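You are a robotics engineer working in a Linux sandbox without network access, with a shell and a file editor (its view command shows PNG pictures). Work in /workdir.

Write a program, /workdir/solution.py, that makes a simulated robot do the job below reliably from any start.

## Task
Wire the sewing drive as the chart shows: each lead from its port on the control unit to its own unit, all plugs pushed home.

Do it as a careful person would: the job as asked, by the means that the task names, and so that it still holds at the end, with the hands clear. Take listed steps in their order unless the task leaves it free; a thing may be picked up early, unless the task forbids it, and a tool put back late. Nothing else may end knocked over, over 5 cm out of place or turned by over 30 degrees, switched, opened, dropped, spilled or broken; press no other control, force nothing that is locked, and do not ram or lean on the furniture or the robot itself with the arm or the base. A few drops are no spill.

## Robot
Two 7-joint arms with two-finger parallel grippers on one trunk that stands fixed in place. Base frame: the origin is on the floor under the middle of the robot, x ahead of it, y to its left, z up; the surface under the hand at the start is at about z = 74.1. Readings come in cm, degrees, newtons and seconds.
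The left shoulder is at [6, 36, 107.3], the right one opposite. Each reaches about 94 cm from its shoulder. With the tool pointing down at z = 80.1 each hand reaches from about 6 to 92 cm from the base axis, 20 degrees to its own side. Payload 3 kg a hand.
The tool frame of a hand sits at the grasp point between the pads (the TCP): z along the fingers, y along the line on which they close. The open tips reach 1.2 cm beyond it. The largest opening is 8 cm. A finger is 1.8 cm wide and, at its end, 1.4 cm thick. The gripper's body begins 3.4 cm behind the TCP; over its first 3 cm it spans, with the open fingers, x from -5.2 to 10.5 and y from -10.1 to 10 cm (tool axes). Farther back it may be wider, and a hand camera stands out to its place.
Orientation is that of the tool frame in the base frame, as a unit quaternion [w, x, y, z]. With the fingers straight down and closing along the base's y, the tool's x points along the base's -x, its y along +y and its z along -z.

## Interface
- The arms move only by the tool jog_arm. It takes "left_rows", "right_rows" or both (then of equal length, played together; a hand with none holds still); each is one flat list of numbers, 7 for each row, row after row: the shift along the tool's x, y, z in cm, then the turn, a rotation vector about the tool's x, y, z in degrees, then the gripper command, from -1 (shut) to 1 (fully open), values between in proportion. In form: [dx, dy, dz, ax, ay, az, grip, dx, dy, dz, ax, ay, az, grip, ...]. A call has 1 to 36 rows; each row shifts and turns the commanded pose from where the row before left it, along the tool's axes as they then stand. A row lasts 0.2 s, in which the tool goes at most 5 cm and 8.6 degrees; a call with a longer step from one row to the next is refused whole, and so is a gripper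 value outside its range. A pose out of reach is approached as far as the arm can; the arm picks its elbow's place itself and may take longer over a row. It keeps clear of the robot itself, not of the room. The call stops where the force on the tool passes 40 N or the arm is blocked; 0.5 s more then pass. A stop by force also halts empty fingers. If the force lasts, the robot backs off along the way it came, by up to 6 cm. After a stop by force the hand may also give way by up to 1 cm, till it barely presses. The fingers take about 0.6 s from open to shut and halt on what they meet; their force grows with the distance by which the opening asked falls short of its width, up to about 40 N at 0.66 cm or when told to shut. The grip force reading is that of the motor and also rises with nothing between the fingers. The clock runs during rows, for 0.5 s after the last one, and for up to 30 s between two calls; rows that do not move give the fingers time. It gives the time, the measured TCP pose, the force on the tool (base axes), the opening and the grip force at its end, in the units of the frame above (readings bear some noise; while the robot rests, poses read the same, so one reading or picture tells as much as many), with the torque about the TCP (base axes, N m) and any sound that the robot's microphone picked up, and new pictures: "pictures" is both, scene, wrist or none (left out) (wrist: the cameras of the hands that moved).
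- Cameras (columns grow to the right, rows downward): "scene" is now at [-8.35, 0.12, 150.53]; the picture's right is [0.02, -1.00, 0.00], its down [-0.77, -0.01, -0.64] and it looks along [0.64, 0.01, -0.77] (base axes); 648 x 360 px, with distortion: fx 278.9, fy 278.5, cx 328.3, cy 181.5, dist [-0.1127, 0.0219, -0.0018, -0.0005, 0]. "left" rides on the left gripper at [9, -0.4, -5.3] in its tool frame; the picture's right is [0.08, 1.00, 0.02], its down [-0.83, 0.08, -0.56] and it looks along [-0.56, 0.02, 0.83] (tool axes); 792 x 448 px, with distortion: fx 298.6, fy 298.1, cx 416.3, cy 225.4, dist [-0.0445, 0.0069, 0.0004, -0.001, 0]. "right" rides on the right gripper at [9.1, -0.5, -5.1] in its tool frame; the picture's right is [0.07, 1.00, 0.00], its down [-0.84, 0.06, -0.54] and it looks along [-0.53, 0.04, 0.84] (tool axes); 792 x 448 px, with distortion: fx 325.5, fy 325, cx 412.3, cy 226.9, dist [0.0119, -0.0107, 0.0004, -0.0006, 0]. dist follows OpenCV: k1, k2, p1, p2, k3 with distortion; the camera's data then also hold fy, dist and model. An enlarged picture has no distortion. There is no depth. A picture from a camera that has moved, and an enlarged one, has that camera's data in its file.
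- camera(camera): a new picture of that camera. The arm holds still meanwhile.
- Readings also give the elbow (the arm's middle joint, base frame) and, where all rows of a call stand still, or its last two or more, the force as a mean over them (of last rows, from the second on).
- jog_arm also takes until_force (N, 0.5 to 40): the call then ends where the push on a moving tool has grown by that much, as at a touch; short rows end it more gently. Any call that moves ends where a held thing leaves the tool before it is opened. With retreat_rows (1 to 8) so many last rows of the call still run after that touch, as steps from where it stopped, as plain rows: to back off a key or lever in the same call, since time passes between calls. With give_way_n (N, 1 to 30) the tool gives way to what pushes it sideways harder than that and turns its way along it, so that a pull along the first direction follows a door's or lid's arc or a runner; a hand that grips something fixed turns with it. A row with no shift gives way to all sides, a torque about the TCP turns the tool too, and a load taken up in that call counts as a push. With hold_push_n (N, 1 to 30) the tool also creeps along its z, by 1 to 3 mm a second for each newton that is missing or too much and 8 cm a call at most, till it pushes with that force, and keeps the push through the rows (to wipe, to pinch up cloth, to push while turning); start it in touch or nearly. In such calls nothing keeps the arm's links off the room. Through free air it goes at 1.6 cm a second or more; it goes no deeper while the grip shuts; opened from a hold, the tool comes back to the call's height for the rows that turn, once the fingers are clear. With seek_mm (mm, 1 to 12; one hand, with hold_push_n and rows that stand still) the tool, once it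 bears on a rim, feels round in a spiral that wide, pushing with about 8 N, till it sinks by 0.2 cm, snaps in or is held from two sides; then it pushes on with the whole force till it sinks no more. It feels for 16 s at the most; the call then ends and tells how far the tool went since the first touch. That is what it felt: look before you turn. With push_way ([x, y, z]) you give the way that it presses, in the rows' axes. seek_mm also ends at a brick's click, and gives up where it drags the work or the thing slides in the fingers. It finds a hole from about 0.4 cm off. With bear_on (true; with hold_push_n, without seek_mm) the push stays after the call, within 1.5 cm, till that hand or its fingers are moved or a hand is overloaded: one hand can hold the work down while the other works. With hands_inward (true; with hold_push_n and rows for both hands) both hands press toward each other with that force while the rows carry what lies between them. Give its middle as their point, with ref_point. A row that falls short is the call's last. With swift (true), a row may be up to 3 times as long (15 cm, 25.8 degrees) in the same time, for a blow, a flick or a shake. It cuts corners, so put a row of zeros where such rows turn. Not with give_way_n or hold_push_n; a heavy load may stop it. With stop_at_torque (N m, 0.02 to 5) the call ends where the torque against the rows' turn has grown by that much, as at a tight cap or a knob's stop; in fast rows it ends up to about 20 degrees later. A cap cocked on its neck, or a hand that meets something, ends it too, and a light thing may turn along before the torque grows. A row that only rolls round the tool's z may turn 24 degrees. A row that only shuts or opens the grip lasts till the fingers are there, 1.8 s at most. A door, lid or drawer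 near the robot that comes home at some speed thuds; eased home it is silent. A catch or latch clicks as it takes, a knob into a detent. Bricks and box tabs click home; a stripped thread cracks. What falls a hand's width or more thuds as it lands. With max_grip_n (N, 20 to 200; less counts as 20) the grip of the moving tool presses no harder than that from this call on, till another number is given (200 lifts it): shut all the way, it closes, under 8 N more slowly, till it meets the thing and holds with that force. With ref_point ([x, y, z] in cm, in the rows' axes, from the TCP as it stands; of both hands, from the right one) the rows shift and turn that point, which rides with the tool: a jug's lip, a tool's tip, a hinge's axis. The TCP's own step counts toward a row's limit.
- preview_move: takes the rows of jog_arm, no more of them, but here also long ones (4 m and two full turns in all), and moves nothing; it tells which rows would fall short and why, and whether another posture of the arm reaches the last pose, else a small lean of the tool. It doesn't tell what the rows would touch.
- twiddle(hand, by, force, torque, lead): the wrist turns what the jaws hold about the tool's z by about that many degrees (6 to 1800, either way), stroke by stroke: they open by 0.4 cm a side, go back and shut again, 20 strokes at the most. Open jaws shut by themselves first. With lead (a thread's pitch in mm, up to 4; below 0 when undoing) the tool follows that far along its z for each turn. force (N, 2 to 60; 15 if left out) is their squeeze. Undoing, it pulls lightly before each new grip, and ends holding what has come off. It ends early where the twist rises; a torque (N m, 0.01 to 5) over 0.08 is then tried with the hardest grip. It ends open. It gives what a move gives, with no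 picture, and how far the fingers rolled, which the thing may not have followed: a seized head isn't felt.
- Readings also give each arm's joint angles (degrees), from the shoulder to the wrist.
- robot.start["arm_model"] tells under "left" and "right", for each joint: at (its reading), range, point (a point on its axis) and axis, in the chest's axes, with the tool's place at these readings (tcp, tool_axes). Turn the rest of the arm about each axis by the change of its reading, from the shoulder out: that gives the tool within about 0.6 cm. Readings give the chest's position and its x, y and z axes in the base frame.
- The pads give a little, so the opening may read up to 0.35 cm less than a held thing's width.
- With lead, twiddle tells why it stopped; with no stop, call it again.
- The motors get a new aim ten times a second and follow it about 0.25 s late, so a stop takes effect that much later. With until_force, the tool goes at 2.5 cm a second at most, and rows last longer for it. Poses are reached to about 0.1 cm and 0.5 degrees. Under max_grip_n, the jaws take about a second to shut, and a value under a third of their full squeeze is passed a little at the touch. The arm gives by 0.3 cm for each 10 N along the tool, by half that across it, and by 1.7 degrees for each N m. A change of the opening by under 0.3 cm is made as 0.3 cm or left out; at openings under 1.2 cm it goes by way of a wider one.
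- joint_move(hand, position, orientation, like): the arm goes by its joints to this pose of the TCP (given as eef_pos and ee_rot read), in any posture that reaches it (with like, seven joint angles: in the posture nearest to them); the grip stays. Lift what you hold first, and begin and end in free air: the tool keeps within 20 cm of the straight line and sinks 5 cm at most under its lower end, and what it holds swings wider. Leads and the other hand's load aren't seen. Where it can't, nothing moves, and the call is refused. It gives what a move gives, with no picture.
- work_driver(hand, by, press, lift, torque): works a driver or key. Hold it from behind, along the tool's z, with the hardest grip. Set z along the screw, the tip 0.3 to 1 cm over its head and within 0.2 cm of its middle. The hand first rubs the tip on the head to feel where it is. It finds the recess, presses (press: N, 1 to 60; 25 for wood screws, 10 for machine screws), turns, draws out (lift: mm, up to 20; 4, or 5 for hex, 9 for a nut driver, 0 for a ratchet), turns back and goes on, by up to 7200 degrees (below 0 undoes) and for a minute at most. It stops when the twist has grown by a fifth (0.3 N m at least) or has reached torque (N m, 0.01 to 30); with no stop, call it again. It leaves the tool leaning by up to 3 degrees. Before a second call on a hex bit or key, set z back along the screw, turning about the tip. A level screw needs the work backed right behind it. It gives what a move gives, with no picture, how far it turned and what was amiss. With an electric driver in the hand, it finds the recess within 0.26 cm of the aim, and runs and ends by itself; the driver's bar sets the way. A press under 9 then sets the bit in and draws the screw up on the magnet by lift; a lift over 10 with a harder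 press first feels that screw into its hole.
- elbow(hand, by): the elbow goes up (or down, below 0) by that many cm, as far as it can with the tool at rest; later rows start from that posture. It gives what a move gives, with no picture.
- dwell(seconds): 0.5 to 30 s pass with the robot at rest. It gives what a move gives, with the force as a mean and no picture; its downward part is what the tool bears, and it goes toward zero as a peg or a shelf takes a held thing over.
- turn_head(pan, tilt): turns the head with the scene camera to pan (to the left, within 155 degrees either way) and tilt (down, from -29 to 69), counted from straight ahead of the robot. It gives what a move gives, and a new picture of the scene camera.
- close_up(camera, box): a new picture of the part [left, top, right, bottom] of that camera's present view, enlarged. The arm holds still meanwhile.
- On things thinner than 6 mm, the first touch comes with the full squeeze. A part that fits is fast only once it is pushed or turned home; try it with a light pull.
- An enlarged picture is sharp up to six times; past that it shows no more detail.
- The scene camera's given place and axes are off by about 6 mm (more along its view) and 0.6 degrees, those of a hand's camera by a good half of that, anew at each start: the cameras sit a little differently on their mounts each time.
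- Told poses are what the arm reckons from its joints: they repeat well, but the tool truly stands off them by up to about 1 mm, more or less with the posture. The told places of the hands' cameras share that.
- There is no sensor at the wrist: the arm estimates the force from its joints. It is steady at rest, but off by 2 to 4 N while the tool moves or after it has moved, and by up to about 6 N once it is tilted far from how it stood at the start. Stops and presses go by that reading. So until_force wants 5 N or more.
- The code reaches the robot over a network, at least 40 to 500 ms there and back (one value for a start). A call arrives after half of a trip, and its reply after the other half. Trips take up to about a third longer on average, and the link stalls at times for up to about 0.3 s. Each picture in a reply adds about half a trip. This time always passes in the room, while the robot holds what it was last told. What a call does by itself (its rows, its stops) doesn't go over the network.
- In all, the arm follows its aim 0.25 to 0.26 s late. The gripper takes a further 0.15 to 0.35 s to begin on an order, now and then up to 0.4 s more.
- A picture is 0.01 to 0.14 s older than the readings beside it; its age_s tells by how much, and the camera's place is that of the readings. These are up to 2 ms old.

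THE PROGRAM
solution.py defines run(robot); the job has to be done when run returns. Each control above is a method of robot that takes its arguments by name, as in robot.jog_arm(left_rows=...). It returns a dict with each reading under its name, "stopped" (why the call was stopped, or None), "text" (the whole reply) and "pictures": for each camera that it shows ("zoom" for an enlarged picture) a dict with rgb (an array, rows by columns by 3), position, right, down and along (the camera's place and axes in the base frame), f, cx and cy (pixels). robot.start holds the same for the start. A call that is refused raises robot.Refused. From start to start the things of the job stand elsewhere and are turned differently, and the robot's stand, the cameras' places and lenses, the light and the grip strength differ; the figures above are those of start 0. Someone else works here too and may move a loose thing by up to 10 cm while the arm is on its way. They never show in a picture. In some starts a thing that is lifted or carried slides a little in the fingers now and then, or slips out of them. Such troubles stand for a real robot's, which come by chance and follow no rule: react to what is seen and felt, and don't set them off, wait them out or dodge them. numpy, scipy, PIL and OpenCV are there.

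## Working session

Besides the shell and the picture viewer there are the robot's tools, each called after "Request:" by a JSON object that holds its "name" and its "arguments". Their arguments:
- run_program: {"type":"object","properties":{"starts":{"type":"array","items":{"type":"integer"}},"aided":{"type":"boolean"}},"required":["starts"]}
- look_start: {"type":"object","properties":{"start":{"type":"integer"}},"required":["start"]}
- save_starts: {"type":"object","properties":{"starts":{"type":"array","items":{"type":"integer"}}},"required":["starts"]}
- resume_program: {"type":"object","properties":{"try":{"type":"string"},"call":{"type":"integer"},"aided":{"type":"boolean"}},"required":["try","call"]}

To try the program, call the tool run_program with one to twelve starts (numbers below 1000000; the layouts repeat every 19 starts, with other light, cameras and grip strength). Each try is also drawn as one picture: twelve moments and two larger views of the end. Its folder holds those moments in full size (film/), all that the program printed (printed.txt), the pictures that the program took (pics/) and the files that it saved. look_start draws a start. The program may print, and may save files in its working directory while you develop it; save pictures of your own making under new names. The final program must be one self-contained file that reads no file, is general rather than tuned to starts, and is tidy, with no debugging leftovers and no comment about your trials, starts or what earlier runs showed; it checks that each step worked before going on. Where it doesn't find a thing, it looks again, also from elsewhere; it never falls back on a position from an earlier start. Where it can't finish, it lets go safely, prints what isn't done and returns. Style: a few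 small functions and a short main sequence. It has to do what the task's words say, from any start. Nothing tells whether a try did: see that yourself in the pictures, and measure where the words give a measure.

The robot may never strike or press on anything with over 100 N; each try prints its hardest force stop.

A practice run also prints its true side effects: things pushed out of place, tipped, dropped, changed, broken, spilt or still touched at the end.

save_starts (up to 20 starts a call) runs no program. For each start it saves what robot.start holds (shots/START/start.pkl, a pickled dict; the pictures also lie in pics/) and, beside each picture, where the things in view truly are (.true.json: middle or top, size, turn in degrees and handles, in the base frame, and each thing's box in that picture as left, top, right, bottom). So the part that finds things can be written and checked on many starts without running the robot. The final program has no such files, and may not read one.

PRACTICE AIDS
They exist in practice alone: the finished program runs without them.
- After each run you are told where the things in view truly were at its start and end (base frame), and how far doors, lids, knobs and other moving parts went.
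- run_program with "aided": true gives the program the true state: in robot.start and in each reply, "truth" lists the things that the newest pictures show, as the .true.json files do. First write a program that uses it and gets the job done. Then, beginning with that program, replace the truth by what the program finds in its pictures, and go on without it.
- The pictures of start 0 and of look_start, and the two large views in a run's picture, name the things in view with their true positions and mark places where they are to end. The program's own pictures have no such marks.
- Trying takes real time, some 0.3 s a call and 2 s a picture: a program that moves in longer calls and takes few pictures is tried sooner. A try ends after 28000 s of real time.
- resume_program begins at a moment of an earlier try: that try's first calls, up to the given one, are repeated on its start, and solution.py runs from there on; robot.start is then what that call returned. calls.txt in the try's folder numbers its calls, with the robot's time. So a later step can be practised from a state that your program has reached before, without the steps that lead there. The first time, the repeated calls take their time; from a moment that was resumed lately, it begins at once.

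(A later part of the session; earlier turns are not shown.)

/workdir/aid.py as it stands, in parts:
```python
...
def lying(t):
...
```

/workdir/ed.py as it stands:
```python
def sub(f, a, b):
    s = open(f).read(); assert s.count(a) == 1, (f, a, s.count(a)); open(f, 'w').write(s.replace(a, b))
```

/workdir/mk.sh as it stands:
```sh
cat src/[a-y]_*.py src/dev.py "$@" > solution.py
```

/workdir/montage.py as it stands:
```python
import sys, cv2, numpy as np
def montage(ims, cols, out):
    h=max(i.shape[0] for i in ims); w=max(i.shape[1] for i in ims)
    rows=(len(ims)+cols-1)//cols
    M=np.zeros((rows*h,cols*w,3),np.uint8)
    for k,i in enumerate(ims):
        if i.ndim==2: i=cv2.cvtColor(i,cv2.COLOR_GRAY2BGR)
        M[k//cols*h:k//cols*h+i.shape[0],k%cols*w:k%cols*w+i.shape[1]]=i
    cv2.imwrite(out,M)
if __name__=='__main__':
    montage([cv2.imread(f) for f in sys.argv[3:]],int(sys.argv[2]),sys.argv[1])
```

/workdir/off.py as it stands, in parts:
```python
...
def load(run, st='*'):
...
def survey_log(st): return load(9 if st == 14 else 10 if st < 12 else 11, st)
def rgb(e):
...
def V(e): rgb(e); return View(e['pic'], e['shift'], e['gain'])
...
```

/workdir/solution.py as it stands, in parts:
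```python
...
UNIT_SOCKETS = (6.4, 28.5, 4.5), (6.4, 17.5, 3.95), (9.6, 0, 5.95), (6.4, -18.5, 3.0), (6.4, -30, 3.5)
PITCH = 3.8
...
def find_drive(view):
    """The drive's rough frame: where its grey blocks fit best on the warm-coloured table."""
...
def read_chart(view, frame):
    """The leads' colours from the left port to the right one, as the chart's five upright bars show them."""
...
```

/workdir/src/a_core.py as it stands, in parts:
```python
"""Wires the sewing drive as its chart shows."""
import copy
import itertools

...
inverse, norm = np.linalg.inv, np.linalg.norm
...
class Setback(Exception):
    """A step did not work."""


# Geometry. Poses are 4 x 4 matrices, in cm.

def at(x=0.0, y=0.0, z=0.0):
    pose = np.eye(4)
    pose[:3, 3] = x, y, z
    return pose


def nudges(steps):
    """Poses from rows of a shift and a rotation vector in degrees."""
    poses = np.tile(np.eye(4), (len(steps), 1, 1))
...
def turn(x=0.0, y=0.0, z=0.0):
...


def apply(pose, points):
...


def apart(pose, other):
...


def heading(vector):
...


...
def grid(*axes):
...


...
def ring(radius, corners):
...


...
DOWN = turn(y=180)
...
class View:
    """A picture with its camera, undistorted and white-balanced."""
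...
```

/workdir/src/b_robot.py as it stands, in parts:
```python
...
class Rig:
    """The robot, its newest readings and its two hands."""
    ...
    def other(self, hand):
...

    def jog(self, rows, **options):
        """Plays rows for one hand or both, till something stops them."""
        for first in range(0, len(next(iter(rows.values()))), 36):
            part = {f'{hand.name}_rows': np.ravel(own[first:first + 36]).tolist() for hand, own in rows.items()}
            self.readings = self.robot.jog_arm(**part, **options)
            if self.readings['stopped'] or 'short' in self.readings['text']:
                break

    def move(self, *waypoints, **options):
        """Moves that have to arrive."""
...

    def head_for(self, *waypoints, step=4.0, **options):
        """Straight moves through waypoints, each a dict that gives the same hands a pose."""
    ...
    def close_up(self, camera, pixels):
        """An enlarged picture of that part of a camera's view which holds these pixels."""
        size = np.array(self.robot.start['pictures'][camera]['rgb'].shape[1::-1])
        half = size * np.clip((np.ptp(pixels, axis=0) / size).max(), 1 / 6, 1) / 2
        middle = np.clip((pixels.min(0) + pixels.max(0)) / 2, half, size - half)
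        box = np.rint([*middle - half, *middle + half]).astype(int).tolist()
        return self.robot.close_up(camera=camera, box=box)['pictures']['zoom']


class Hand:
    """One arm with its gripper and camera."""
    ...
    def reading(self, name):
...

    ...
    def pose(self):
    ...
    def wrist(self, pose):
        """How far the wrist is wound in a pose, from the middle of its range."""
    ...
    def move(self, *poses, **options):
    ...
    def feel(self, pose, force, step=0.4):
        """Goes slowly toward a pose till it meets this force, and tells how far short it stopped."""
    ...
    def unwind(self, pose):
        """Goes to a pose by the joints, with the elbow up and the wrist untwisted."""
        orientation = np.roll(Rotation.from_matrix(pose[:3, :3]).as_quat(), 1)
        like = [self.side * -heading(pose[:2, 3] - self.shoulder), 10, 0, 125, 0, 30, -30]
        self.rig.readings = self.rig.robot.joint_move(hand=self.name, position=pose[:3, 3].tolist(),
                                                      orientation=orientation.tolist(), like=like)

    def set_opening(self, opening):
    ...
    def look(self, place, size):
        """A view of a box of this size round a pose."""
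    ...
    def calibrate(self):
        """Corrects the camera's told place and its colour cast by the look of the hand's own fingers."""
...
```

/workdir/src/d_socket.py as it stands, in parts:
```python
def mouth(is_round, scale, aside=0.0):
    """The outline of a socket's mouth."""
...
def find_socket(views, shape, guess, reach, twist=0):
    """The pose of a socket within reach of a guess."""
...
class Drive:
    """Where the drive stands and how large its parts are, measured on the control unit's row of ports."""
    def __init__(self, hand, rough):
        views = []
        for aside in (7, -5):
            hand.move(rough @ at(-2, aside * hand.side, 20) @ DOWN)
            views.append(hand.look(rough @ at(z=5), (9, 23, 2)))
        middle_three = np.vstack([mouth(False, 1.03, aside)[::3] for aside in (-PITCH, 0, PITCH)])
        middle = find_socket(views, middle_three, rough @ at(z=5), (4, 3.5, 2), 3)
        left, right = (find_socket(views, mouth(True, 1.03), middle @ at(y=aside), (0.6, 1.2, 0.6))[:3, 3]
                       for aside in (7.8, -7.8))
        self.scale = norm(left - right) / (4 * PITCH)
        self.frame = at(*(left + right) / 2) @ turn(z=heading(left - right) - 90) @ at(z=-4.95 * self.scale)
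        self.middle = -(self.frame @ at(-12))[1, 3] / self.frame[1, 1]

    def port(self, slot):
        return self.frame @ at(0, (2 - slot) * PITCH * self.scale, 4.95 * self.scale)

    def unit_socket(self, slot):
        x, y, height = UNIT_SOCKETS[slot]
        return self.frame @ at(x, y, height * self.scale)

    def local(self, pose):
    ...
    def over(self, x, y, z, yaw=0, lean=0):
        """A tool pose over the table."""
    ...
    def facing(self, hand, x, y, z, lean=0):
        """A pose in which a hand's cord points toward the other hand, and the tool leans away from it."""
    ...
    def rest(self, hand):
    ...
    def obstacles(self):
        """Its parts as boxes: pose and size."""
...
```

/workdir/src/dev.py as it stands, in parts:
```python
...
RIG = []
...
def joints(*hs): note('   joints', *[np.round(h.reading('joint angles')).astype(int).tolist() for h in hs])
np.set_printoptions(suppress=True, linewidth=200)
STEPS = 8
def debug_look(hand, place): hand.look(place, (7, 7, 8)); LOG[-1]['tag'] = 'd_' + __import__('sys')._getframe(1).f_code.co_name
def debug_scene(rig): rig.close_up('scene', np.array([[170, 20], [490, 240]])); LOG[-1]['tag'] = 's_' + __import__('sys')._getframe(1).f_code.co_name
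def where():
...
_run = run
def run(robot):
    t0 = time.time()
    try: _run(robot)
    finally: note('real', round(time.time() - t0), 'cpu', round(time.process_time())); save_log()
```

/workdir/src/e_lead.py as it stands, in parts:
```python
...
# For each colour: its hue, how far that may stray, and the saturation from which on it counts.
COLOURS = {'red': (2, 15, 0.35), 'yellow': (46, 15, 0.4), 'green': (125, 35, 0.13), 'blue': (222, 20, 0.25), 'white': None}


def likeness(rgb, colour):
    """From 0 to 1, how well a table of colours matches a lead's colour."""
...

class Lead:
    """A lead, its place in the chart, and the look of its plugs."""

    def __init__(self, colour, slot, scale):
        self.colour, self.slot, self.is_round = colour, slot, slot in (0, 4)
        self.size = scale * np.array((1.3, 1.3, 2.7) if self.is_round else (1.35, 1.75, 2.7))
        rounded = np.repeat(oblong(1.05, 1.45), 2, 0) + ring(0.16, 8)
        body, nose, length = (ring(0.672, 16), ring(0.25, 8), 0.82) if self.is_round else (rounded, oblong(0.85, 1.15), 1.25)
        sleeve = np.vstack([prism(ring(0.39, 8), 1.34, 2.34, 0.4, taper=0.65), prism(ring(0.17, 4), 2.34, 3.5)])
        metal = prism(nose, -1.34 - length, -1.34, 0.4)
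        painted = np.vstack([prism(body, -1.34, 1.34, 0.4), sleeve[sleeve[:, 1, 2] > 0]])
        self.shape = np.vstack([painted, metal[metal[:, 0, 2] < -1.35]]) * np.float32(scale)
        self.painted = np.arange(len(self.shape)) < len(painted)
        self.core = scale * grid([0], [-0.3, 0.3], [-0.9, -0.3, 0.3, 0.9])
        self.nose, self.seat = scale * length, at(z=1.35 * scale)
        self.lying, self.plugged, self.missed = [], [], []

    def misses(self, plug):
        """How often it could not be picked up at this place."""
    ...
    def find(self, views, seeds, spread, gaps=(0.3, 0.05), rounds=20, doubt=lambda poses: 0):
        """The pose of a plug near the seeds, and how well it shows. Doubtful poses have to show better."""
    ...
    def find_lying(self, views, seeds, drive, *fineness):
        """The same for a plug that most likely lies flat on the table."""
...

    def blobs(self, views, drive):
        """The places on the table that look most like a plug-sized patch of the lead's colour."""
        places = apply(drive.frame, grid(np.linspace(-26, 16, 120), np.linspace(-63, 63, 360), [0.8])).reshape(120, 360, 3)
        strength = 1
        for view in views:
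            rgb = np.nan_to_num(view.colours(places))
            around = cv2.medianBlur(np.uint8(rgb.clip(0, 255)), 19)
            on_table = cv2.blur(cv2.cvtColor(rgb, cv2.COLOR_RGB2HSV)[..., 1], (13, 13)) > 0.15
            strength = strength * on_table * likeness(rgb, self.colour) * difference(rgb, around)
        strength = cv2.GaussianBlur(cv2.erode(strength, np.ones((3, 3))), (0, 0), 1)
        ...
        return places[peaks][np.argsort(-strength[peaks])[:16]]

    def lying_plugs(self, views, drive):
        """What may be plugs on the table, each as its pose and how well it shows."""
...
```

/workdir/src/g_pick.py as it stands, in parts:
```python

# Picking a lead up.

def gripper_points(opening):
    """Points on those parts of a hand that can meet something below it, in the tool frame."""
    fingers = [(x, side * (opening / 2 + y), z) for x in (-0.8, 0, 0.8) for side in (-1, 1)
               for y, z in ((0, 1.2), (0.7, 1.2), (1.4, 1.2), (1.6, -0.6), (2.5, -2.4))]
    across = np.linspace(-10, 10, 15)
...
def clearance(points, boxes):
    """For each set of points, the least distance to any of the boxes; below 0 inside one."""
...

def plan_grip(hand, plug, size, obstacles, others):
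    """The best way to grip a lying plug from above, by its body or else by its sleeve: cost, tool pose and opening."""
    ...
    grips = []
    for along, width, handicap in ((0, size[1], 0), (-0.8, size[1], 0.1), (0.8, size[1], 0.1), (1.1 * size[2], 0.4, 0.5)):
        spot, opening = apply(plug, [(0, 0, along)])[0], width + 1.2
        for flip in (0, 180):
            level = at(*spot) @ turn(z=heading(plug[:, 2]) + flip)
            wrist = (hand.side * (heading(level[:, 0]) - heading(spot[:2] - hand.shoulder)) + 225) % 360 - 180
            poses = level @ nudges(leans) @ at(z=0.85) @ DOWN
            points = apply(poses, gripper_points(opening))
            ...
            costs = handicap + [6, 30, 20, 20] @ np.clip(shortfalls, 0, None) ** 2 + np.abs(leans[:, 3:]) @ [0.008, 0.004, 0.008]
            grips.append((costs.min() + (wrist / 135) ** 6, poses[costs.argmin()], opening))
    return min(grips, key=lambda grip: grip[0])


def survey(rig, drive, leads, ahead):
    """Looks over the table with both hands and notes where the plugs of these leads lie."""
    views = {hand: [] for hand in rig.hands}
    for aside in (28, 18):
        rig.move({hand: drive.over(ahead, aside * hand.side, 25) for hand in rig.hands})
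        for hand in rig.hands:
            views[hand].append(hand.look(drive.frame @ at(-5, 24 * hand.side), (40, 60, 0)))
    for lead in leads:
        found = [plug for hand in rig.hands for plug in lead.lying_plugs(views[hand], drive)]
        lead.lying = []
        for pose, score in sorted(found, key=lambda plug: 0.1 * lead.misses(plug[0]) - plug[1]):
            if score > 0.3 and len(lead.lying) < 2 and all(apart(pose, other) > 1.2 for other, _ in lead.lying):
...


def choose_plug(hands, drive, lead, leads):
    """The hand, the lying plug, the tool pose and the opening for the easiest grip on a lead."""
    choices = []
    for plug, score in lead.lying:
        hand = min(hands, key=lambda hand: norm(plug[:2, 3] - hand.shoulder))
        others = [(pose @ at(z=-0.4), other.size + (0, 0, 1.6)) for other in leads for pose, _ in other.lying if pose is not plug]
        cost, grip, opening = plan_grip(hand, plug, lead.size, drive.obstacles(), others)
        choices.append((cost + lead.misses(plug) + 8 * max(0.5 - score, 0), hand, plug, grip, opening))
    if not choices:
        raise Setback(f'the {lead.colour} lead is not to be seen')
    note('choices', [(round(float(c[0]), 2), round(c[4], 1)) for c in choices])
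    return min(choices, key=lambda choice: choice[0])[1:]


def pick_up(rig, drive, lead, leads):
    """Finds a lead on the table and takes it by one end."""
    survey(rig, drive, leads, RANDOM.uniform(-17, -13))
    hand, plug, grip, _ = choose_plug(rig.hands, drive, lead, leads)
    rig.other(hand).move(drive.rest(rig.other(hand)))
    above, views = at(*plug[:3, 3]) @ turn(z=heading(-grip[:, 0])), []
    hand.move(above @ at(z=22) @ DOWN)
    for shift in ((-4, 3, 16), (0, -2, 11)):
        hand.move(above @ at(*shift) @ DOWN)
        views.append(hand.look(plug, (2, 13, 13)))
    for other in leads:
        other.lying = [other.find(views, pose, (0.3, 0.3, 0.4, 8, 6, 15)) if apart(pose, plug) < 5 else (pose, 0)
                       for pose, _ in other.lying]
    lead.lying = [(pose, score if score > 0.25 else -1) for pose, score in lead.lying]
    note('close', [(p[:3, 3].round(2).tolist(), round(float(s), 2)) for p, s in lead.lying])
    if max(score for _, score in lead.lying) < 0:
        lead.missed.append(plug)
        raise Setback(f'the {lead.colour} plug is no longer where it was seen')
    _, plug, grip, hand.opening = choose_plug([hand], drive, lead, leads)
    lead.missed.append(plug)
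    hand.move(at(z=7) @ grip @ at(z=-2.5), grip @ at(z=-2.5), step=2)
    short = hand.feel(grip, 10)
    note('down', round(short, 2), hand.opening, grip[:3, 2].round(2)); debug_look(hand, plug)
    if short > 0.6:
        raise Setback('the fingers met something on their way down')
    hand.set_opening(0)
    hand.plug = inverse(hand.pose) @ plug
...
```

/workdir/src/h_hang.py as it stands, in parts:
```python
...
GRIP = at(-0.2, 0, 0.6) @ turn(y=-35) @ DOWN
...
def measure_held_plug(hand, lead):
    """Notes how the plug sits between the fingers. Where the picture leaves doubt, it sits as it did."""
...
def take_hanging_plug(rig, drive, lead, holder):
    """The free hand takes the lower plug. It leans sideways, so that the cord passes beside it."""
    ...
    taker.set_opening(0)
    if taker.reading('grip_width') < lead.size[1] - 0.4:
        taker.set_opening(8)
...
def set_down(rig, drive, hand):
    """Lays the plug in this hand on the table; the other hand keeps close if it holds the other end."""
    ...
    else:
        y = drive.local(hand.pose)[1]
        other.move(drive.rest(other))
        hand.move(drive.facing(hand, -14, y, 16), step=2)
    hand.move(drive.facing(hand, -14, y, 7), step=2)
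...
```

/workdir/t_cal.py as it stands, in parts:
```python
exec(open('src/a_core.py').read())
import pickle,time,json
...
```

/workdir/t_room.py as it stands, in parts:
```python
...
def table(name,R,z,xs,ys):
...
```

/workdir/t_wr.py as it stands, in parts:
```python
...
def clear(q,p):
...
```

View /workdir/v/a.png

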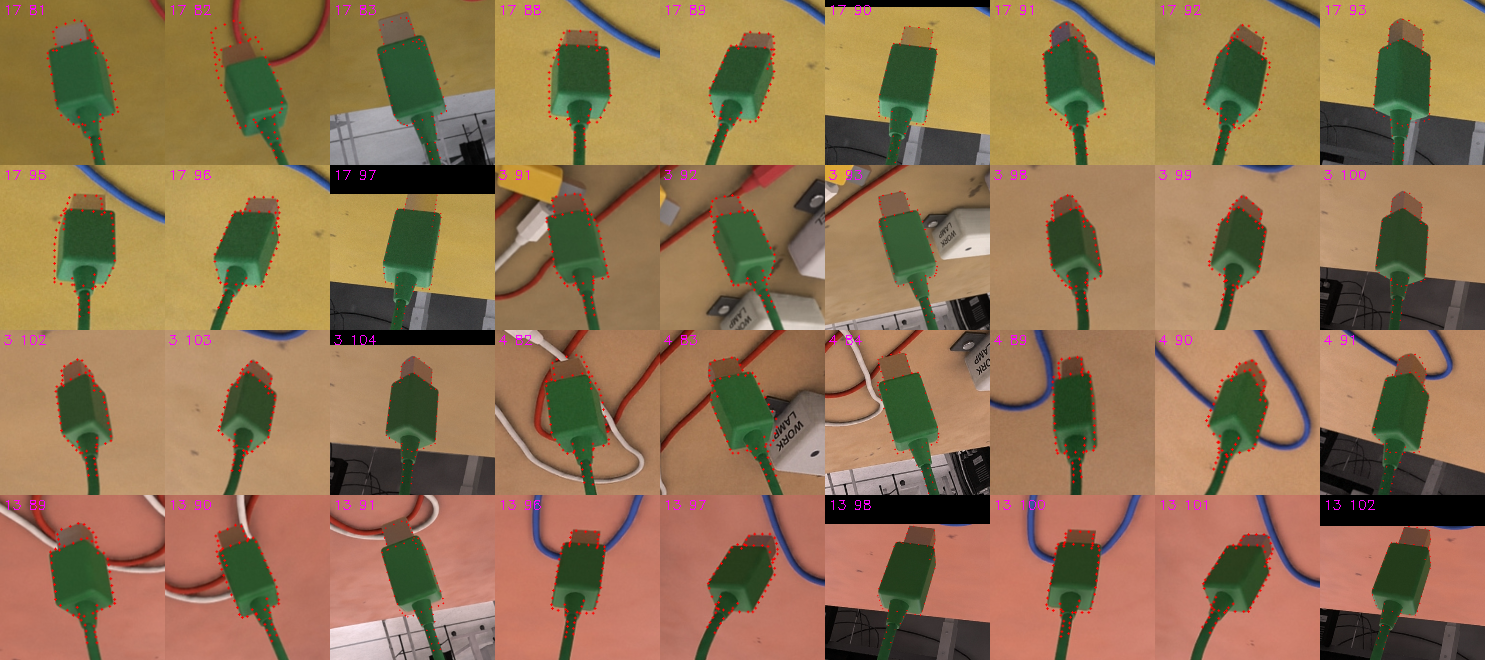

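```bash
cd /workdir && cp -r src src_ctx4 && python3 - <<'E'
from ed import sub
# --- robot: refusals become setbacks
f='src/b_robot.py'
sub(f, '''    def jog(self, rows, **options):''', '''    def call(self, control, **arguments):
        try:
            return getattr(self.robot, control)(**arguments)
        except self.robot.Refused as refusal:
            raise Setback(refusal) from refusal

    def jog(self, rows, **options):''')
sub(f, "self.robot.jog_arm(**part, **options)", "self.call('jog_arm', **part, **options)")
sub(f, "self.robot.close_up(camera=camera, box=box)", "self.call('close_up', camera=camera, box=box)")
sub(f, '''self.rig.robot.joint_move(hand=self.name, position=pose[:3, 3].tolist(),
                                                      orientation=orientation.tolist(), like=like)''', '''self.rig.call('joint_move', hand=self.name, position=pose[:3, 3].tolist(),
                                          orientation=orientation.tolist(), like=like)''')
sub('src/a_core.py', '''    """A step did not work."""
''', '''    """A step did not work."""


def attempt(step, *arguments):
    """Runs a step and tells whether it worked."""
    try:
        step(*arguments)
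    except Setback as setback:
        print(f'Setback: {setback}.')
        debug_setback(setback)
        return False
    return True
''')
# --- lead
f='src/e_lead.py'
sub(f, "self.lying, self.plugged, self.missed = [], [], []", "self.lying, self.missed, self.traces, self.plugged = [], [], [], {}")
sub(f, '''class Lead:''', '''def gaps_in(trace):
    """Where a traced cord is broken, and goes straight on after the break."""
    bridged = np.zeros_like(trace)
    for way, reach in itertools.product(ring(1, 40)[:20], (5, 8, 12)):
        both_sides = np.zeros((41, 41), np.uint8)
        both_sides[tuple(np.int32(20.5 + np.outer(way, np.outer([-1, 1], [reach, reach + 3, reach + 6]))))] = 1
        bridged |= cv2.erode(trace, both_sides, borderValue=0)
    return bridged > trace


class Lead:''')
sub(f, '''    def blobs(self, views, drive):''', '''    def trace(self, rgb, table):
        """Which pixels of a picture show this lead, given the bare table's colours."""
        stands_out = np.log((rgb + 10) / (table + 10)) @ CONTRASTS[self.colour] > 0.25
        on_table = cv2.cvtColor(table, cv2.COLOR_RGB2HSV)[..., 1] > 0.15
        trace = cv2.medianBlur(np.uint8(on_table & stands_out & (likeness(rgb, self.colour) > 0.5)), 3)
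        _, pieces, extents, _ = cv2.connectedComponentsWithStats(trace)
        return trace * (extents[:, 2:4].max(1) > 30)[pieces]

    def lies_under(self, other):
        hidden, hiding = (sum((gaps_in(below) * above).sum() for below, above in zip(lower.traces, upper.traces))
                          for lower, upper in ((self, other), (other, self)))
        return hidden > hiding + 4

    def blobs(self, views, drive):''')
sub(f, "'white': None}\n", """'white': None}
# How its red, green and blue differ from the table's.
CONTRASTS = {'red': (1, -1.3, 0.3), 'yellow': (0.6, 1, -1), 'green': (-1.3, 1.3, 0), 'blue': (-0.6, -0.4, 1), 'white': (0.2, 0.9, 0.1)}
""")
# --- drive
f='src/d_socket.py'
sub(f, '''    def port(self, slot):
        return self.frame @ at(0, (2 - slot) * PITCH * self.scale, 4.95 * self.scale)

    def unit_socket(self, slot):
        x, y, height = UNIT_SOCKETS[slot]
        return self.frame @ at(x, y, height * self.scale)
''', '''    def socket(self, slot, end):
        x, y, height = UNIT_SOCKETS[slot] if end == 'unit' else (0, (2 - slot) * PITCH * self.scale, 4.95)
        return self.frame @ at(x, y, height * self.scale)
''')
sub(f, '''/ self.frame[1, 1]
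''', '''/ self.frame[1, 1]
        self.table = apply(self.frame, grid(range(-240, 100), range(-520, 520), [3]) / 10).reshape(340, 1040, 3)
''')
# --- pick
f='src/g_pick.py'
sub(f, "def plan_grip(hand, plug, size, obstacles, others):", "def plan_grip(hand, plug, size, obstacles, others, cords):")
sub(f, "(-0.8, size[1], 0.1), (0.8, size[1], 0.1)", "(-0.7, size[1], 0.1), (0.6, size[1], 0.15)")
sub(f, '''            wrist = (hand.side * (heading(level[:, 0]) - heading(spot[:2] - hand.shoulder)) + 225) % 360 - 180
''', '''            wrist = hand.wrist(turn(z=-heading(spot[:2] - hand.shoulder)) @ level @ DOWN)
            caught = (np.abs(apply(inverse(level), cords)) < (1.1, opening / 2 + 0.5, 3)).all(1).sum()
''')
sub(f, "costs.min() + (wrist / 135) ** 6,", "costs.min() + (wrist / 135) ** 6 + min(caught / 30, 0.8),")
sub(f, '''def survey(rig, drive, leads, ahead):
    """Looks over the table with both hands and notes where the plugs of these leads lie."""
    views = {hand: [] for hand in rig.hands}
    for aside in (28, 18):
        rig.move({hand: drive.over(ahead, aside * hand.side, 25) for hand in rig.hands})
        for hand in rig.hands:
            views[hand].append(hand.look(drive.frame @ at(-5, 24 * hand.side), (40, 60, 0)))
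    for lead in leads:
        found = [plug for hand in rig.hands for plug in lead.lying_plugs(views[hand], drive)]
        lead.lying = []
''', '''def survey(rig, drive, leads):
    """Looks over the table with both hands and notes where these leads lie. After a miss it looks from elsewhere."""
    views = {hand: [] for hand in rig.hands}
    ahead, *asides = LOOKOUTS[sum(len(lead.missed) for lead in leads) % len(LOOKOUTS)]
    for aside in asides:
        rig.move({hand: drive.over(ahead, aside * hand.side, 26) for hand in rig.hands})
        for hand in rig.hands:
            views[hand].append(hand.look(drive.frame @ at(-5, aside * hand.side), (50, 80, 0)))
    flat = [np.nan_to_num(view.colours(drive.table)) for hand in rig.hands for view in views[hand]]
    bare = [np.float32(cv2.medianBlur(np.uint8(rgb.clip(0, 255)), 61)) for rgb in flat]
    for lead in leads:
        found = [plug for hand in rig.hands for plug in lead.lying_plugs(views[hand], drive)]
        lead.lying, lead.traces = [], [*map(lead.trace, flat, bare)]
''')
sub(f, '''# Picking a lead up.
''', '''# Picking a lead up.

# From where the hands look over the table: x, and two distances from the middle.
LOOKOUTS = (-15, 28, 18), (-13, 32, 15), (-4, 26, 16), (-14, 44, 33)

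''')
s=open(f).read()
s=s[:s.index('def choose_plug')]+'''def choose_plug(hands, drive, lead, leads):
    """The hand, the lying plug, the tool pose and the opening for the easiest grip on a lead."""
    covered = np.zeros(drive.table.shape[:2]) + sum(sum(other.traces) for other in leads if other is not lead)
    clearest, choices = max([0.55] + [score for _, score in lead.lying]), []
    for plug, score in lead.lying:
        hand = min(hands, key=lambda hand: norm(plug[:2, 3] - hand.shoulder))
        others = [(pose @ at(z=-0.4), other.size + (0, 0, 1.6)) for other in leads for pose, _ in other.lying if pose is not plug]
        cost, grip, opening = plan_grip(hand, plug, lead.size, drive.obstacles(), others, drive.table[covered > 0])
        note('choice', plug[:3, 3].round(2), round(float(score), 2), 'cost', round(cost, 2), round(opening, 1), (inverse(plug) @ grip)[2, 3].round(1), versus(plug, lead))
        if score > 0.25 and cost < 8:
            choices.append((cost + lead.misses(plug) + 8 * max(0.85 * clearest - score, 0), hand, plug, grip, opening))
    if not choices:
        lead.missed.append(lead.lying[0][0] if lead.lying else drive.frame)
        raise Setback(f'no {lead.colour} plug is seen within reach of the fingers')
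    return min(choices, key=lambda choice: choice[0])[1:]


def look_closer(hand, drive, leads, plug, grip):
    """Measures the plugs near this one again from close by."""
    above, views = at(*plug[:3, 3]) @ turn(z=heading(-grip[:, 0])), []
    hand.move(above @ at(z=24) @ DOWN)
    for x, y, z in ((-4, 3, 16), (0, -2, 11)):
        while clearance(apply(above @ at(x, y, z) @ DOWN, gripper_points(hand.opening)), drive.obstacles()) < 2:
            z += 1
        hand.move(above @ at(x, y, z) @ DOWN)
        views.append(hand.look(plug, (2, 13, 13)))
    for lead in leads:
        lead.lying = [lead.find_lying(views, pose, drive) if apart(pose, plug) < 5 else (pose, 0) for pose, _ in lead.lying]


def pick_up(rig, drive, lead, leads):
    """Takes a lead from the table by one end."""
    hand, plug, grip, _ = choose_plug(rig.hands, drive, lead, leads)
    rig.other(hand).move(drive.rest(rig.other(hand)))
    look_closer(hand, drive, leads, plug, grip)
    _, plug, grip, hand.opening = choose_plug([hand], drive, lead, leads)
    widest = hand.opening - 1.0
    lead.missed.append(plug)
    hand.move(at(z=7) @ grip @ at(z=-2.5), grip @ at(z=-2.5), step=2)
    short = hand.feel(grip, 10)
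    note('down', round(short, 2), hand.opening, grip[:3, 2].round(2)); debug_look(hand, plug)
    if short > 0.6:
        raise Setback('the fingers met something on their way down')
    hand.set_opening(0)
    hand.plug = inverse(hand.pose) @ plug
    note('picked', hand.reading('grip_width'))
    if not hand.holds or not widest - 0.9 < hand.reading('grip_width') < widest + 0.1:
        hand.set_opening(widest + 1)
        raise Setback(f'the grip on the {lead.colour} plug failed')
    lead.missed.clear()
    hand.move(at(z=24) @ hand.pose, step=1, until_force=15)
'''
open(f,'w').write(s)
# --- hang
f='src/h_hang.py'
sub(f, "< lead.size[1] - 0.4:", "< lead.size[1] - 0.3:")
sub(f, '''        y = drive.local(hand.pose)[1]
        other.move(drive.rest(other))
''', '''        _, y, z = drive.local(hand.pose)
        y -= np.sign(y) * max(0.7 * (z - 18), 0)
        other.move(drive.over(-12, y + 45 * other.side, 26))
''')
E
cat > src/i_plug.py <<'E'


# Plugging in.

def approach(rig, drive, lead, hand, guess):
    """Brings a hand over a socket, with the other one close by if it holds the other end, and finds the socket."""
    other, (_, y, _) = rig.other(hand), drive.local(guess)
    waiting = drive.facing(other, -7, y + 25 * other.side, 17, 20)
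    if not other.holds:
        other.move(at(z=24 - drive.local(other.pose)[2]) @ other.pose, drive.over(-12, y + 42 * other.side, 26))
        waiting = other.pose
    rig.move({hand: drive.over(-8, y, 18, lean=10), other: waiting})
    measure_held_plug(hand, lead)
    for aside in (0, 2, -2):
        views = []
        for shift in ((-3, aside, 12), (0, aside, 6.5)):
            hand.move(guess @ at(*shift) @ GRIP, step=2.5)
            views.append(hand.look(guess, (4.5, 4.5, 1)))
        joints(hand, other); debug_scene(rig)
        with contextlib.suppress(Setback):
            return find_socket(views, mouth(lead.is_round, drive.scale), guess, (1, 1, 0.6), 0 if lead.is_round else 2)
    raise Setback(f'the socket for the {lead.colour} plug is not to be seen')


def push_home(hand, lead, seat, pitch):
    """Sets the plug's nose on the socket, feels it in and presses. Tells whether the plug snapped home."""
    nose = at(z=-lead.size[2] / 2 - lead.nose)
    for gap in (1.0, 0.4):
        hand.move(at(z=lead.nose + gap) @ seat @ nose @ turn(y=pitch) @ inverse(hand.plug @ nose), step=1)
    debug_look(hand, seat); note('aim', versus(hand.pose @ hand.plug, lead))
    hand.rig.jog({hand: [[0.0] * 6 + [-1]] * 3}, hold_push_n=31, seek_mm=5, push_way=(-hand.pose[2, :3]).tolist())
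    height = (inverse(seat) @ hand.pose @ hand.plug)[2, 3]
    note('push', pitch, (inverse(seat) @ hand.pose @ hand.plug)[:3, 3].round(2), hand.reading('wrist_force'), hand.rig.readings.get('heard'), hand.rig.readings['stopped'])
    return 'snap' in str(hand.rig.readings.get('heard')) and height < 0.5


def plug_in(rig, drive, lead):
    """Plugs the lead into its unit or, once that is done, into its port."""
    holding, end = [hand for hand in rig.hands if hand.holds], 'port' if 'unit' in lead.plugged else 'unit'
    guess = drive.socket(lead.slot, end)
    hand = holding[0 if lead.slot < 2 or lead.slot == 2 and guess[1, 3] > 0 else -1]
    socket = approach(rig, drive, lead, hand, guess)
    for pitch in (0, 0, 5, -5, 10, -10):
        measure_held_plug(hand, lead)
        if not (hand.holds and hand.ready):
            raise Setback(f'the {lead.colour} plug has slid in the fingers')
        if push_home(hand, lead, socket @ lead.seat, pitch):
            lead.plugged[end] = socket @ lead.seat
            hand.set_opening(lead.size[1] + 0.7)
            hand.move(socket @ at(-3, 0, 1.5) @ inverse(socket) @ hand.pose, socket @ at(-6, 0, 9) @ GRIP, step=1.5)
            debug_look(hand, socket @ lead.seat); note('seated', lead.colour, end, versus(socket @ lead.seat, lead))
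            hand.move(socket @ at(-11, 0, 15) @ turn(y=-10) @ DOWN)
            return
        hand.move(at(z=2.2) @ hand.pose, step=0.5)
    hand.ready = False
    raise Setback(f'the {lead.colour} plug does not go in')


def nearer_hand(rig, drive, pose):
    """The hand on this pose's side, after both have gone to rest."""
    rig.move({hand: drive.rest(hand) for hand in rig.hands})
    return rig.hands[int(pose[1, 3] < 0)]


def unplug(rig, drive, lead):
    """Takes the plugged end out again, to let the lead hang from it."""
    (end, seat), = lead.plugged.items()
    hand = nearer_hand(rig, drive, seat)
    hand.opening = lead.size[1] + (0.8 if end == 'port' else 1.5)
    hand.move(seat @ at(-11, 0, 14) @ turn(y=-10) @ DOWN, seat @ at(-4, 0, 2) @ GRIP)
    hand.move(seat @ GRIP, step=0.5, until_force=12)
    hand.set_opening(0)
    hand.plug = inverse(GRIP)
    hand.move(at(z=3) @ hand.pose, step=0.3)
    lead.plugged.clear()
    if not hand.holds:
        raise Setback(f'the {lead.colour} plug has left its socket')
    hand.move(at(z=12) @ hand.pose, step=1, until_force=15)
    measure_held_plug(hand, lead)


def is_home(rig, drive, lead, seat):
    """Whether a plug is seen to stand in its seat, from one of several places."""
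    hand = nearer_hand(rig, drive, seat)
    for x, aside, z in ((-12, 0, 24), (-13, 6, 14), (-13, -6, 14)):
        hand.move(drive.over(x, drive.local(seat)[1] + aside, z))
        plug, score = lead.find([hand.look(seat, (5, 5, 8))], seat, (0, 0.3, 0.4, 0, 0, 0), (0.2, 0.05), 10)
        note('home', lead.colour, round(float(score), 2), (inverse(seat) @ plug)[:3, 3].round(2), versus(seat, lead))
        if score > 0.15 and apart(plug, seat) < 0.9:
            return True
    return False
E
cat > src/j_main.py <<'E'


# The job.

def back_off(rig, drive):
    """After a setback: empty hands open and draw back, and both rise clear of the table."""
    for hand in rig.hands:
        if not hand.holds:
            hand.set_opening(max(hand.opening, 2.5))
            rig.head_for({hand: hand.pose @ at(z=-4)}, step=1.5)
        rig.head_for({hand: at(z=max(18 - drive.local(hand.pose)[2], 0)) @ hand.pose}, step=2)


def clear_hands(rig, drive):
    """Lays down what is still held and takes both hands away."""
    for hand in rig.hands:
        if hand.holds and not attempt(set_down, rig, drive, hand) and hand.holds:
            attempt(hand.feel, at(z=2.6 - drive.local(hand.pose)[2]) @ hand.pose, 8)
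            attempt(hand.set_opening, 4)
            attempt(back_off, rig, drive)
    for hand in rig.hands:
        hand.opening = 8
    attempt(rig.move, {hand: drive.rest(hand) for hand in rig.hands})
    for hand in rig.hands:
        attempt(hand.unwind, drive.rest(hand))


def next_step(rig, drive, lead):
    """Does what comes next for a lead, going by which ends are held and which are plugged in."""
    holding = [hand for hand in rig.hands if hand.holds]
    unready = [hand for hand in holding if not hand.ready]
    if not holding:
        unplug(rig, drive, lead)
    elif len(holding) + len(lead.plugged) < 2:
        take_hanging_plug(rig, drive, lead, holding[0])
    elif unready:
        set_down(rig, drive, min(unready, key=lambda hand: hand.since))
    else:
        plug_in(rig, drive, lead)


def uppermost(leads):
    """The first of the leads or, if it is covered, the one on top of it."""
    lead = leads[0]
    for _ in leads:
        lead = next((other for other in leads if other is not lead and lead.lies_under(other)), lead)
    return lead


def wire_one(rig, drive, leads):
    """Takes up one of these leads and works on it till both ends are home, or till it has to be begun anew."""
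    lead, setbacks = min(leads, key=lambda lead: lead.tries // 3), 0
    if not lead.plugged:
        loose = [other for other in leads if not other.plugged]
        survey(rig, drive, loose)
        lead = uppermost([other for other in loose if other.tries // 3 == lead.tries // 3])
    lead.tries += 1
    note('LEAD', lead.colour)
    if not lead.plugged:
        pick_up(rig, drive, lead, loose)
    for _ in range(14):
        if len(lead.plugged) == 2 or setbacks == 2 or not (lead.plugged or any(hand.holds for hand in rig.hands)):
            return
        setbacks = 0 if attempt(next_step, rig, drive, lead) else setbacks + 1
        if setbacks:
            back_off(rig, drive)


def check_wiring(rig, drive, leads):
    """Forgets any plug that is not seen to be home any more."""
    for lead in leads:
        lead.plugged = {end: seat for end, seat in lead.plugged.items() if is_home(rig, drive, lead, seat)}


def look_round(rig):
    """Calibrates the hand cameras, measures the drive and reads the chart, if need be from several places."""
    for x, y, z in ((44, 48, 102), (38, 56, 98), (48, 62, 108)):
        with contextlib.suppress(Setback):
            rig.move({hand: at(x, y * hand.side, z) @ DOWN for hand in rig.hands})
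            for hand in rig.hands:
                hand.calibrate()
            rough = find_drive(View(rig.call('camera', camera='scene')['pictures']['scene']))
            drive = Drive(rig.hands[int(rough[1, 3] < 0)], rough)
            rig.move({hand: at(x, (y + 10) * hand.side, z) @ DOWN for hand in rig.hands})
            colours = read_chart(rig, drive)
            note(colours, drive.scale, drive.frame[:3, 3])
            return drive, [Lead(colours[slot], slot, drive.scale) for slot in (2, 1, 3, 0, 4)]
    return None, []


def unfinished(leads):
    return [lead for lead in leads if len(lead.plugged) < 2]


def run(robot):
    rig = Rig(robot)
    drive, leads = look_round(rig)
    if not drive:
        print('Not done: the drive or its chart was not found, so no lead is plugged in.')
    for _ in range(ROUNDS):
        if not unfinished(leads):
            return
        if not attempt(wire_one, rig, drive, unfinished(leads)):
            attempt(back_off, rig, drive)
        clear_hands(rig, drive)
        debug_scene(rig)
        if not unfinished(leads):
            attempt(check_wiring, rig, drive, leads)
            clear_hands(rig, drive)
    for lead in unfinished(leads):
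        print(f'Not done: the {lead.colour} lead is not plugged in at both ends.')
E
python3 - <<'E'
from ed import sub
sub('/workdir/src/a_core.py','import copy\n','import contextlib\nimport copy\n')
sub('/workdir/src/dev.py','STEPS = 8\n','''ROUNDS = 9
LIMIT = 1350
class TimeUp(Exception): pass
def debug_setback(setback):
    rig = RIG[0]
    note('SETBACK', setback, where(), [l for l in rig.readings['text'].split('\\n') if not l.startswith(('left_', 'right_', 'time', 'chest', 'head'))] if 'get there' in str(setback) else ''); joints(*rig.hands); debug_scene(rig)
    if rig.readings['time'] > LIMIT: raise TimeUp
''')
sub('/workdir/src/dev.py','''    try: _run(robot)
''','''    try: _run(robot)
    except TimeUp: print('time up')
''')
E
./mk.sh; python3 -m pyflakes solution.py 2>&1 | head; cat > t_sv.py <<'E'
# offline dry run of survey / uppermost / choose_plug on the stored sweeps
from off import *
SL={'yellow':2,'green':1,'blue':3,'red':0,'white':4}
F=pickle.load(open('frames.pkl','rb'))
def versus(*a): return ''
for st in map(int,sys.argv[1:]):
    L=survey_log(st); B,k=F[st][:2]; D=Drive.__new__(Drive); D.frame,D.scale=B,k
    D.table = apply(B, grid(range(-240, 100), range(-520, 520), [3]) / 10).reshape(340, 1040, 3)
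    rig=Rig.__new__(Rig); rig.move=lambda *a:None; rig.hands=[]
    for h,s in((0,1),(1,-1)):
        H=Hand.__new__(Hand); H.side=s; H.shoulder=np.array([6,36*s]); H.look=lambda *a,q=[V(L[12+h]),V(L[10+h])]:q.pop(); rig.hands.append(H)
    leads=[Lead(c,SL[c],k) for c in SL]; t0=time.time()
    survey(rig,D,leads); t1=time.time(); out=[]; rest=list(leads)
    while rest:
        ld=uppermost(rest); N=[]
        def note(*a): N.append(a)
        try: ch=choose_plug(rig.hands,D,ld,rest)[1]
        except Setback: ch=None
        T=[t for t in L[0]['start_truth'] if t['name']==ld.colour+' plug']
        out.append(ld.colour[0]+' '+' '.join(('*' if P is ch else '')+f"{s:.2f}/{n[4]:.1f}"+('s' if n[5]<1.7 else '')+('' if T and min(norm(P[:3,3]-t['centre']) for t in T)<.7 else 'FALSE') for (P,s),n in zip(ld.lying,N))); rest.remove(ld)
    print(st,' | '.join(out),f'{t1-t0:.0f}s {time.time()-t1:.0f}s')
E
python3 t_sv.py 0 1 2 3 4 5 6 7 8 9 > v/1.txt & python3 t_sv.py 10 11 12 13 14 15 16 17 18 > v/2.txt; wait; cat v/1.txt v/2.txt
```

```text
python3.13: No module named pyflakesTraceback (most recent call last):
  File "/workdir/t_sv.py", line 17, in <module>
    try: ch=choose_plug(rig.hands,D,ld,rest)[1]
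            ~~~~~~~~~~~^^^^^^^^^^^^^^^^^^^^^
  File "/workdir/src/g_pick.py", line 71, in choose_plug
    note('choice', plug[:3, 3].round(2), round(float(score), 2), 'cost', round(cost, 2), round(opening, 1), (inverse(plug) @ grip)[2, 3].round(1), versus(plug, lead))
                                                                                                                                                   ^^^^^^
NameError: name 'versus' is not defined
Traceback (most recent call last):
  File "/workdir/t_sv.py", line 17, in <module>
    try: ch=choose_plug(rig.hands,D,ld,rest)[1]
            ~~~~~~~~~~~^^^^^^^^^^^^^^^^^^^^^
  File "/workdir/src/g_pick.py", line 71, in choose_plug
    note('choice', plug[:3, 3].round(2), round(float(score), 2), 'cost', round(cost, 2), round(opening, 1), (inverse(plug) @ grip)[2, 3].round(1), versus(plug, lead))
                                                                                                                                                   ^^^^^^
NameError: name 'versus' is not defined
```

```bash
cd /workdir && echo "def versus(*a): return ''" >> off.py && sed -i 's/        def note(\*a): N.append(a)/        sys.modules["off"].note=lambda *a: N.append(a)/' t_sv.py; export OMP_NUM_THREADS=1 OPENBLAS_NUM_THREADS=1; python3 t_sv.py 0 1 2 3 4 5 6 7 8 9 > v/1.txt & python3 t_sv.py 10 11 12 13 14 15 16 17 18 > v/2.txt; wait; cat v/1.txt v/2.txt
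```

```text
0 b *0.53/0.1 0.48/0.2 | y *0.57/0.0 0.54/0.0 | g *0.53/0.5s 0.51/2.1 | r *0.61/0.0 0.55/0.6 | w 0.75/0.7s *0.74/0.1 8s 7s
1 g *0.67/0.2 0.44/0.8 | y 0.52/0.0 *0.48/0.0 | b *0.70/0.0 0.53/0.0 | r 0.62/0.2 *0.61/0.1 | w *0.79/0.1 0.43/55.8FALSE 9s 7s
2 y 0.59/3.1 *0.54/0.0 | g *0.67/0.6s | b 0.69/0.8s *0.69/0.0 | r 0.44/0.5s *0.42/0.0 | w *0.77/0.2 0.66/0.7s 8s 6s
3 y *0.62/0.0 0.62/0.5s | g *0.48/1.2s | b 0.60/0.0 *0.60/0.0 | w 0.71/0.3 *0.58/0.0 | r 0.57/0.0 *0.56/0.0 7s 6s
4 y *0.61/0.0 0.61/0.0 | g *0.34/0.0FALSE | b *0.55/0.0 0.52/0.2 | w *0.80/0.0 0.51/0.0 | r 0.65/0.0 *0.61/0.0 7s 6s
5 y 0.58/0.0 *0.54/0.0 | g *0.40/0.0 | b *0.54/0.1 0.52/0.2 | r *0.45/0.1 0.44/0.1 | w 0.51/0.1 *0.48/0.1 6s 6s
6 b *0.59/0.0 0.56/0.0 | y *0.44/0.0 0.42/0.0 | g *0.51/0.0 0.32/0.0 | r 0.54/0.5s *0.52/0.1 | w 0.60/0.1 *0.59/0.1 9s 7s
7 y 0.54/0.5s *0.51/0.2 | g *0.42/0.4 | b *0.53/0.0 0.52/0.1 | r *0.56/0.0 0.54/0.0 | w 0.66/1.0s *0.63/0.5s 7s 6s
8 y *0.54/0.0 0.51/0.0 | g 0.65/0.8s *0.65/0.5 | b 0.63/0.5 *0.61/0.1 | r 0.59/0.6 *0.57/0.0 | w *0.83/0.0 0.36/24.0sFALSE 8s 6s
9 y *0.55/0.0 0.53/0.0 | g *0.56/0.7 | b 0.68/0.0 *0.67/0.0 | r *0.61/0.0 0.59/0.1 | w 0.82/0.5s *0.81/0.5s 7s 6s
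10 y *0.62/0.0 0.46/0.0 | g *0.54/0.5s | b 0.68/0.3 *0.65/0.0 | r *0.67/0.0 0.66/0.0 | w *0.82/0.0 0.80/0.0 8s 6s
11 y *0.42/0.4 0.36/0.0 | g *0.46/0.3 0.33/0.0 | b 0.50/0.0 *0.47/0.0 | r 0.46/0.1 *0.45/0.1 | w 0.53/0.1 *0.52/0.0 7s 7s
12 y 0.67/0.0 *0.66/0.0 | g *0.46/0.6 | b *0.52/0.0 | r 0.67/0.8 *0.62/0.0 | w 0.78/0.4 *0.76/0.4 5s 5s
13 y *0.70/0.0 0.61/0.1 | g *0.62/0.0 | b 0.75/0.0 *0.72/0.0 | w *0.76/0.0 0.38/8.1sFALSE | r *0.48/0.0 0.47/0.0 9s 6s
14 y 0.56/0.4 *0.55/0.1 | g 0.61/15.2s *0.60/0.5s | b 0.62/0.1 *0.58/0.0 | r *0.58/0.0 0.58/0.0 | w *0.77/0.0 0.76/0.3 10s 7s
15 y *0.55/0.0 0.44/0.1 | g *0.53/3.0s 0.46/3.9 | b 0.58/0.2 *0.58/0.0 | w *0.79/0.0 0.77/0.2 | r *0.65/0.0 0.63/0.0 9s 7s
16 y *0.61/0.0 0.58/0.1 | g *0.62/0.1 0.54/0.8 | b 0.74/0.0 *0.72/0.0 | w *0.77/0.1 0.74/0.1 | r 0.69/0.1 *0.67/0.1 9s 6s
17 g *0.65/0.1 0.60/0.2 | b *0.64/0.5 0.58/1.1 | y *0.51/0.0 | r 0.62/0.0 *0.61/0.0 | w *0.84/0.0 0.78/0.2 8s 6s
18 y *0.68/0.0 0.64/0.0 | g *0.61/0.0 0.58/0.0 | b *0.70/0.0 0.69/0.5s | r 0.68/0.8s *0.65/0.0 | w *0.81/0.0 0.81/0.0 6s 6s
```

```bash
cd /workdir && python3 - <<'E'
from ed import sub
f='src/g_pick.py'
sub(f, "(1.1 * size[2], 0.4, 0.5)", "(1.1 * size[2], 0.55, 0.5)")
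sub(f, "width + 1.2\n", "width + PLAY\n")
sub(f, "    widest = hand.opening - 1.0\n", "    width = hand.opening - PLAY\n")
sub(f, '''not widest - 0.9 < hand.reading('grip_width') < widest + 0.1:
        hand.set_opening(widest + 1)''', '''not -0.7 < hand.reading('grip_width') - width < 0.12:
        hand.set_opening(width + PLAY)''')
sub(f, "(-14, 44, 33)\n", "(-14, 44, 33)\nPLAY = 1.2\n")
E
./mk.sh; tail -qn1 runs/022_start*/notes.txt
```

```text
 643.5 real 1056 cpu 136
1232.5 real 2660 cpu 136
1031.7 real 2181 cpu 110
1869.0 real 3805 cpu 137
1335.5 real 3927 cpu 126
   2.8 real 5 cpu 1
```

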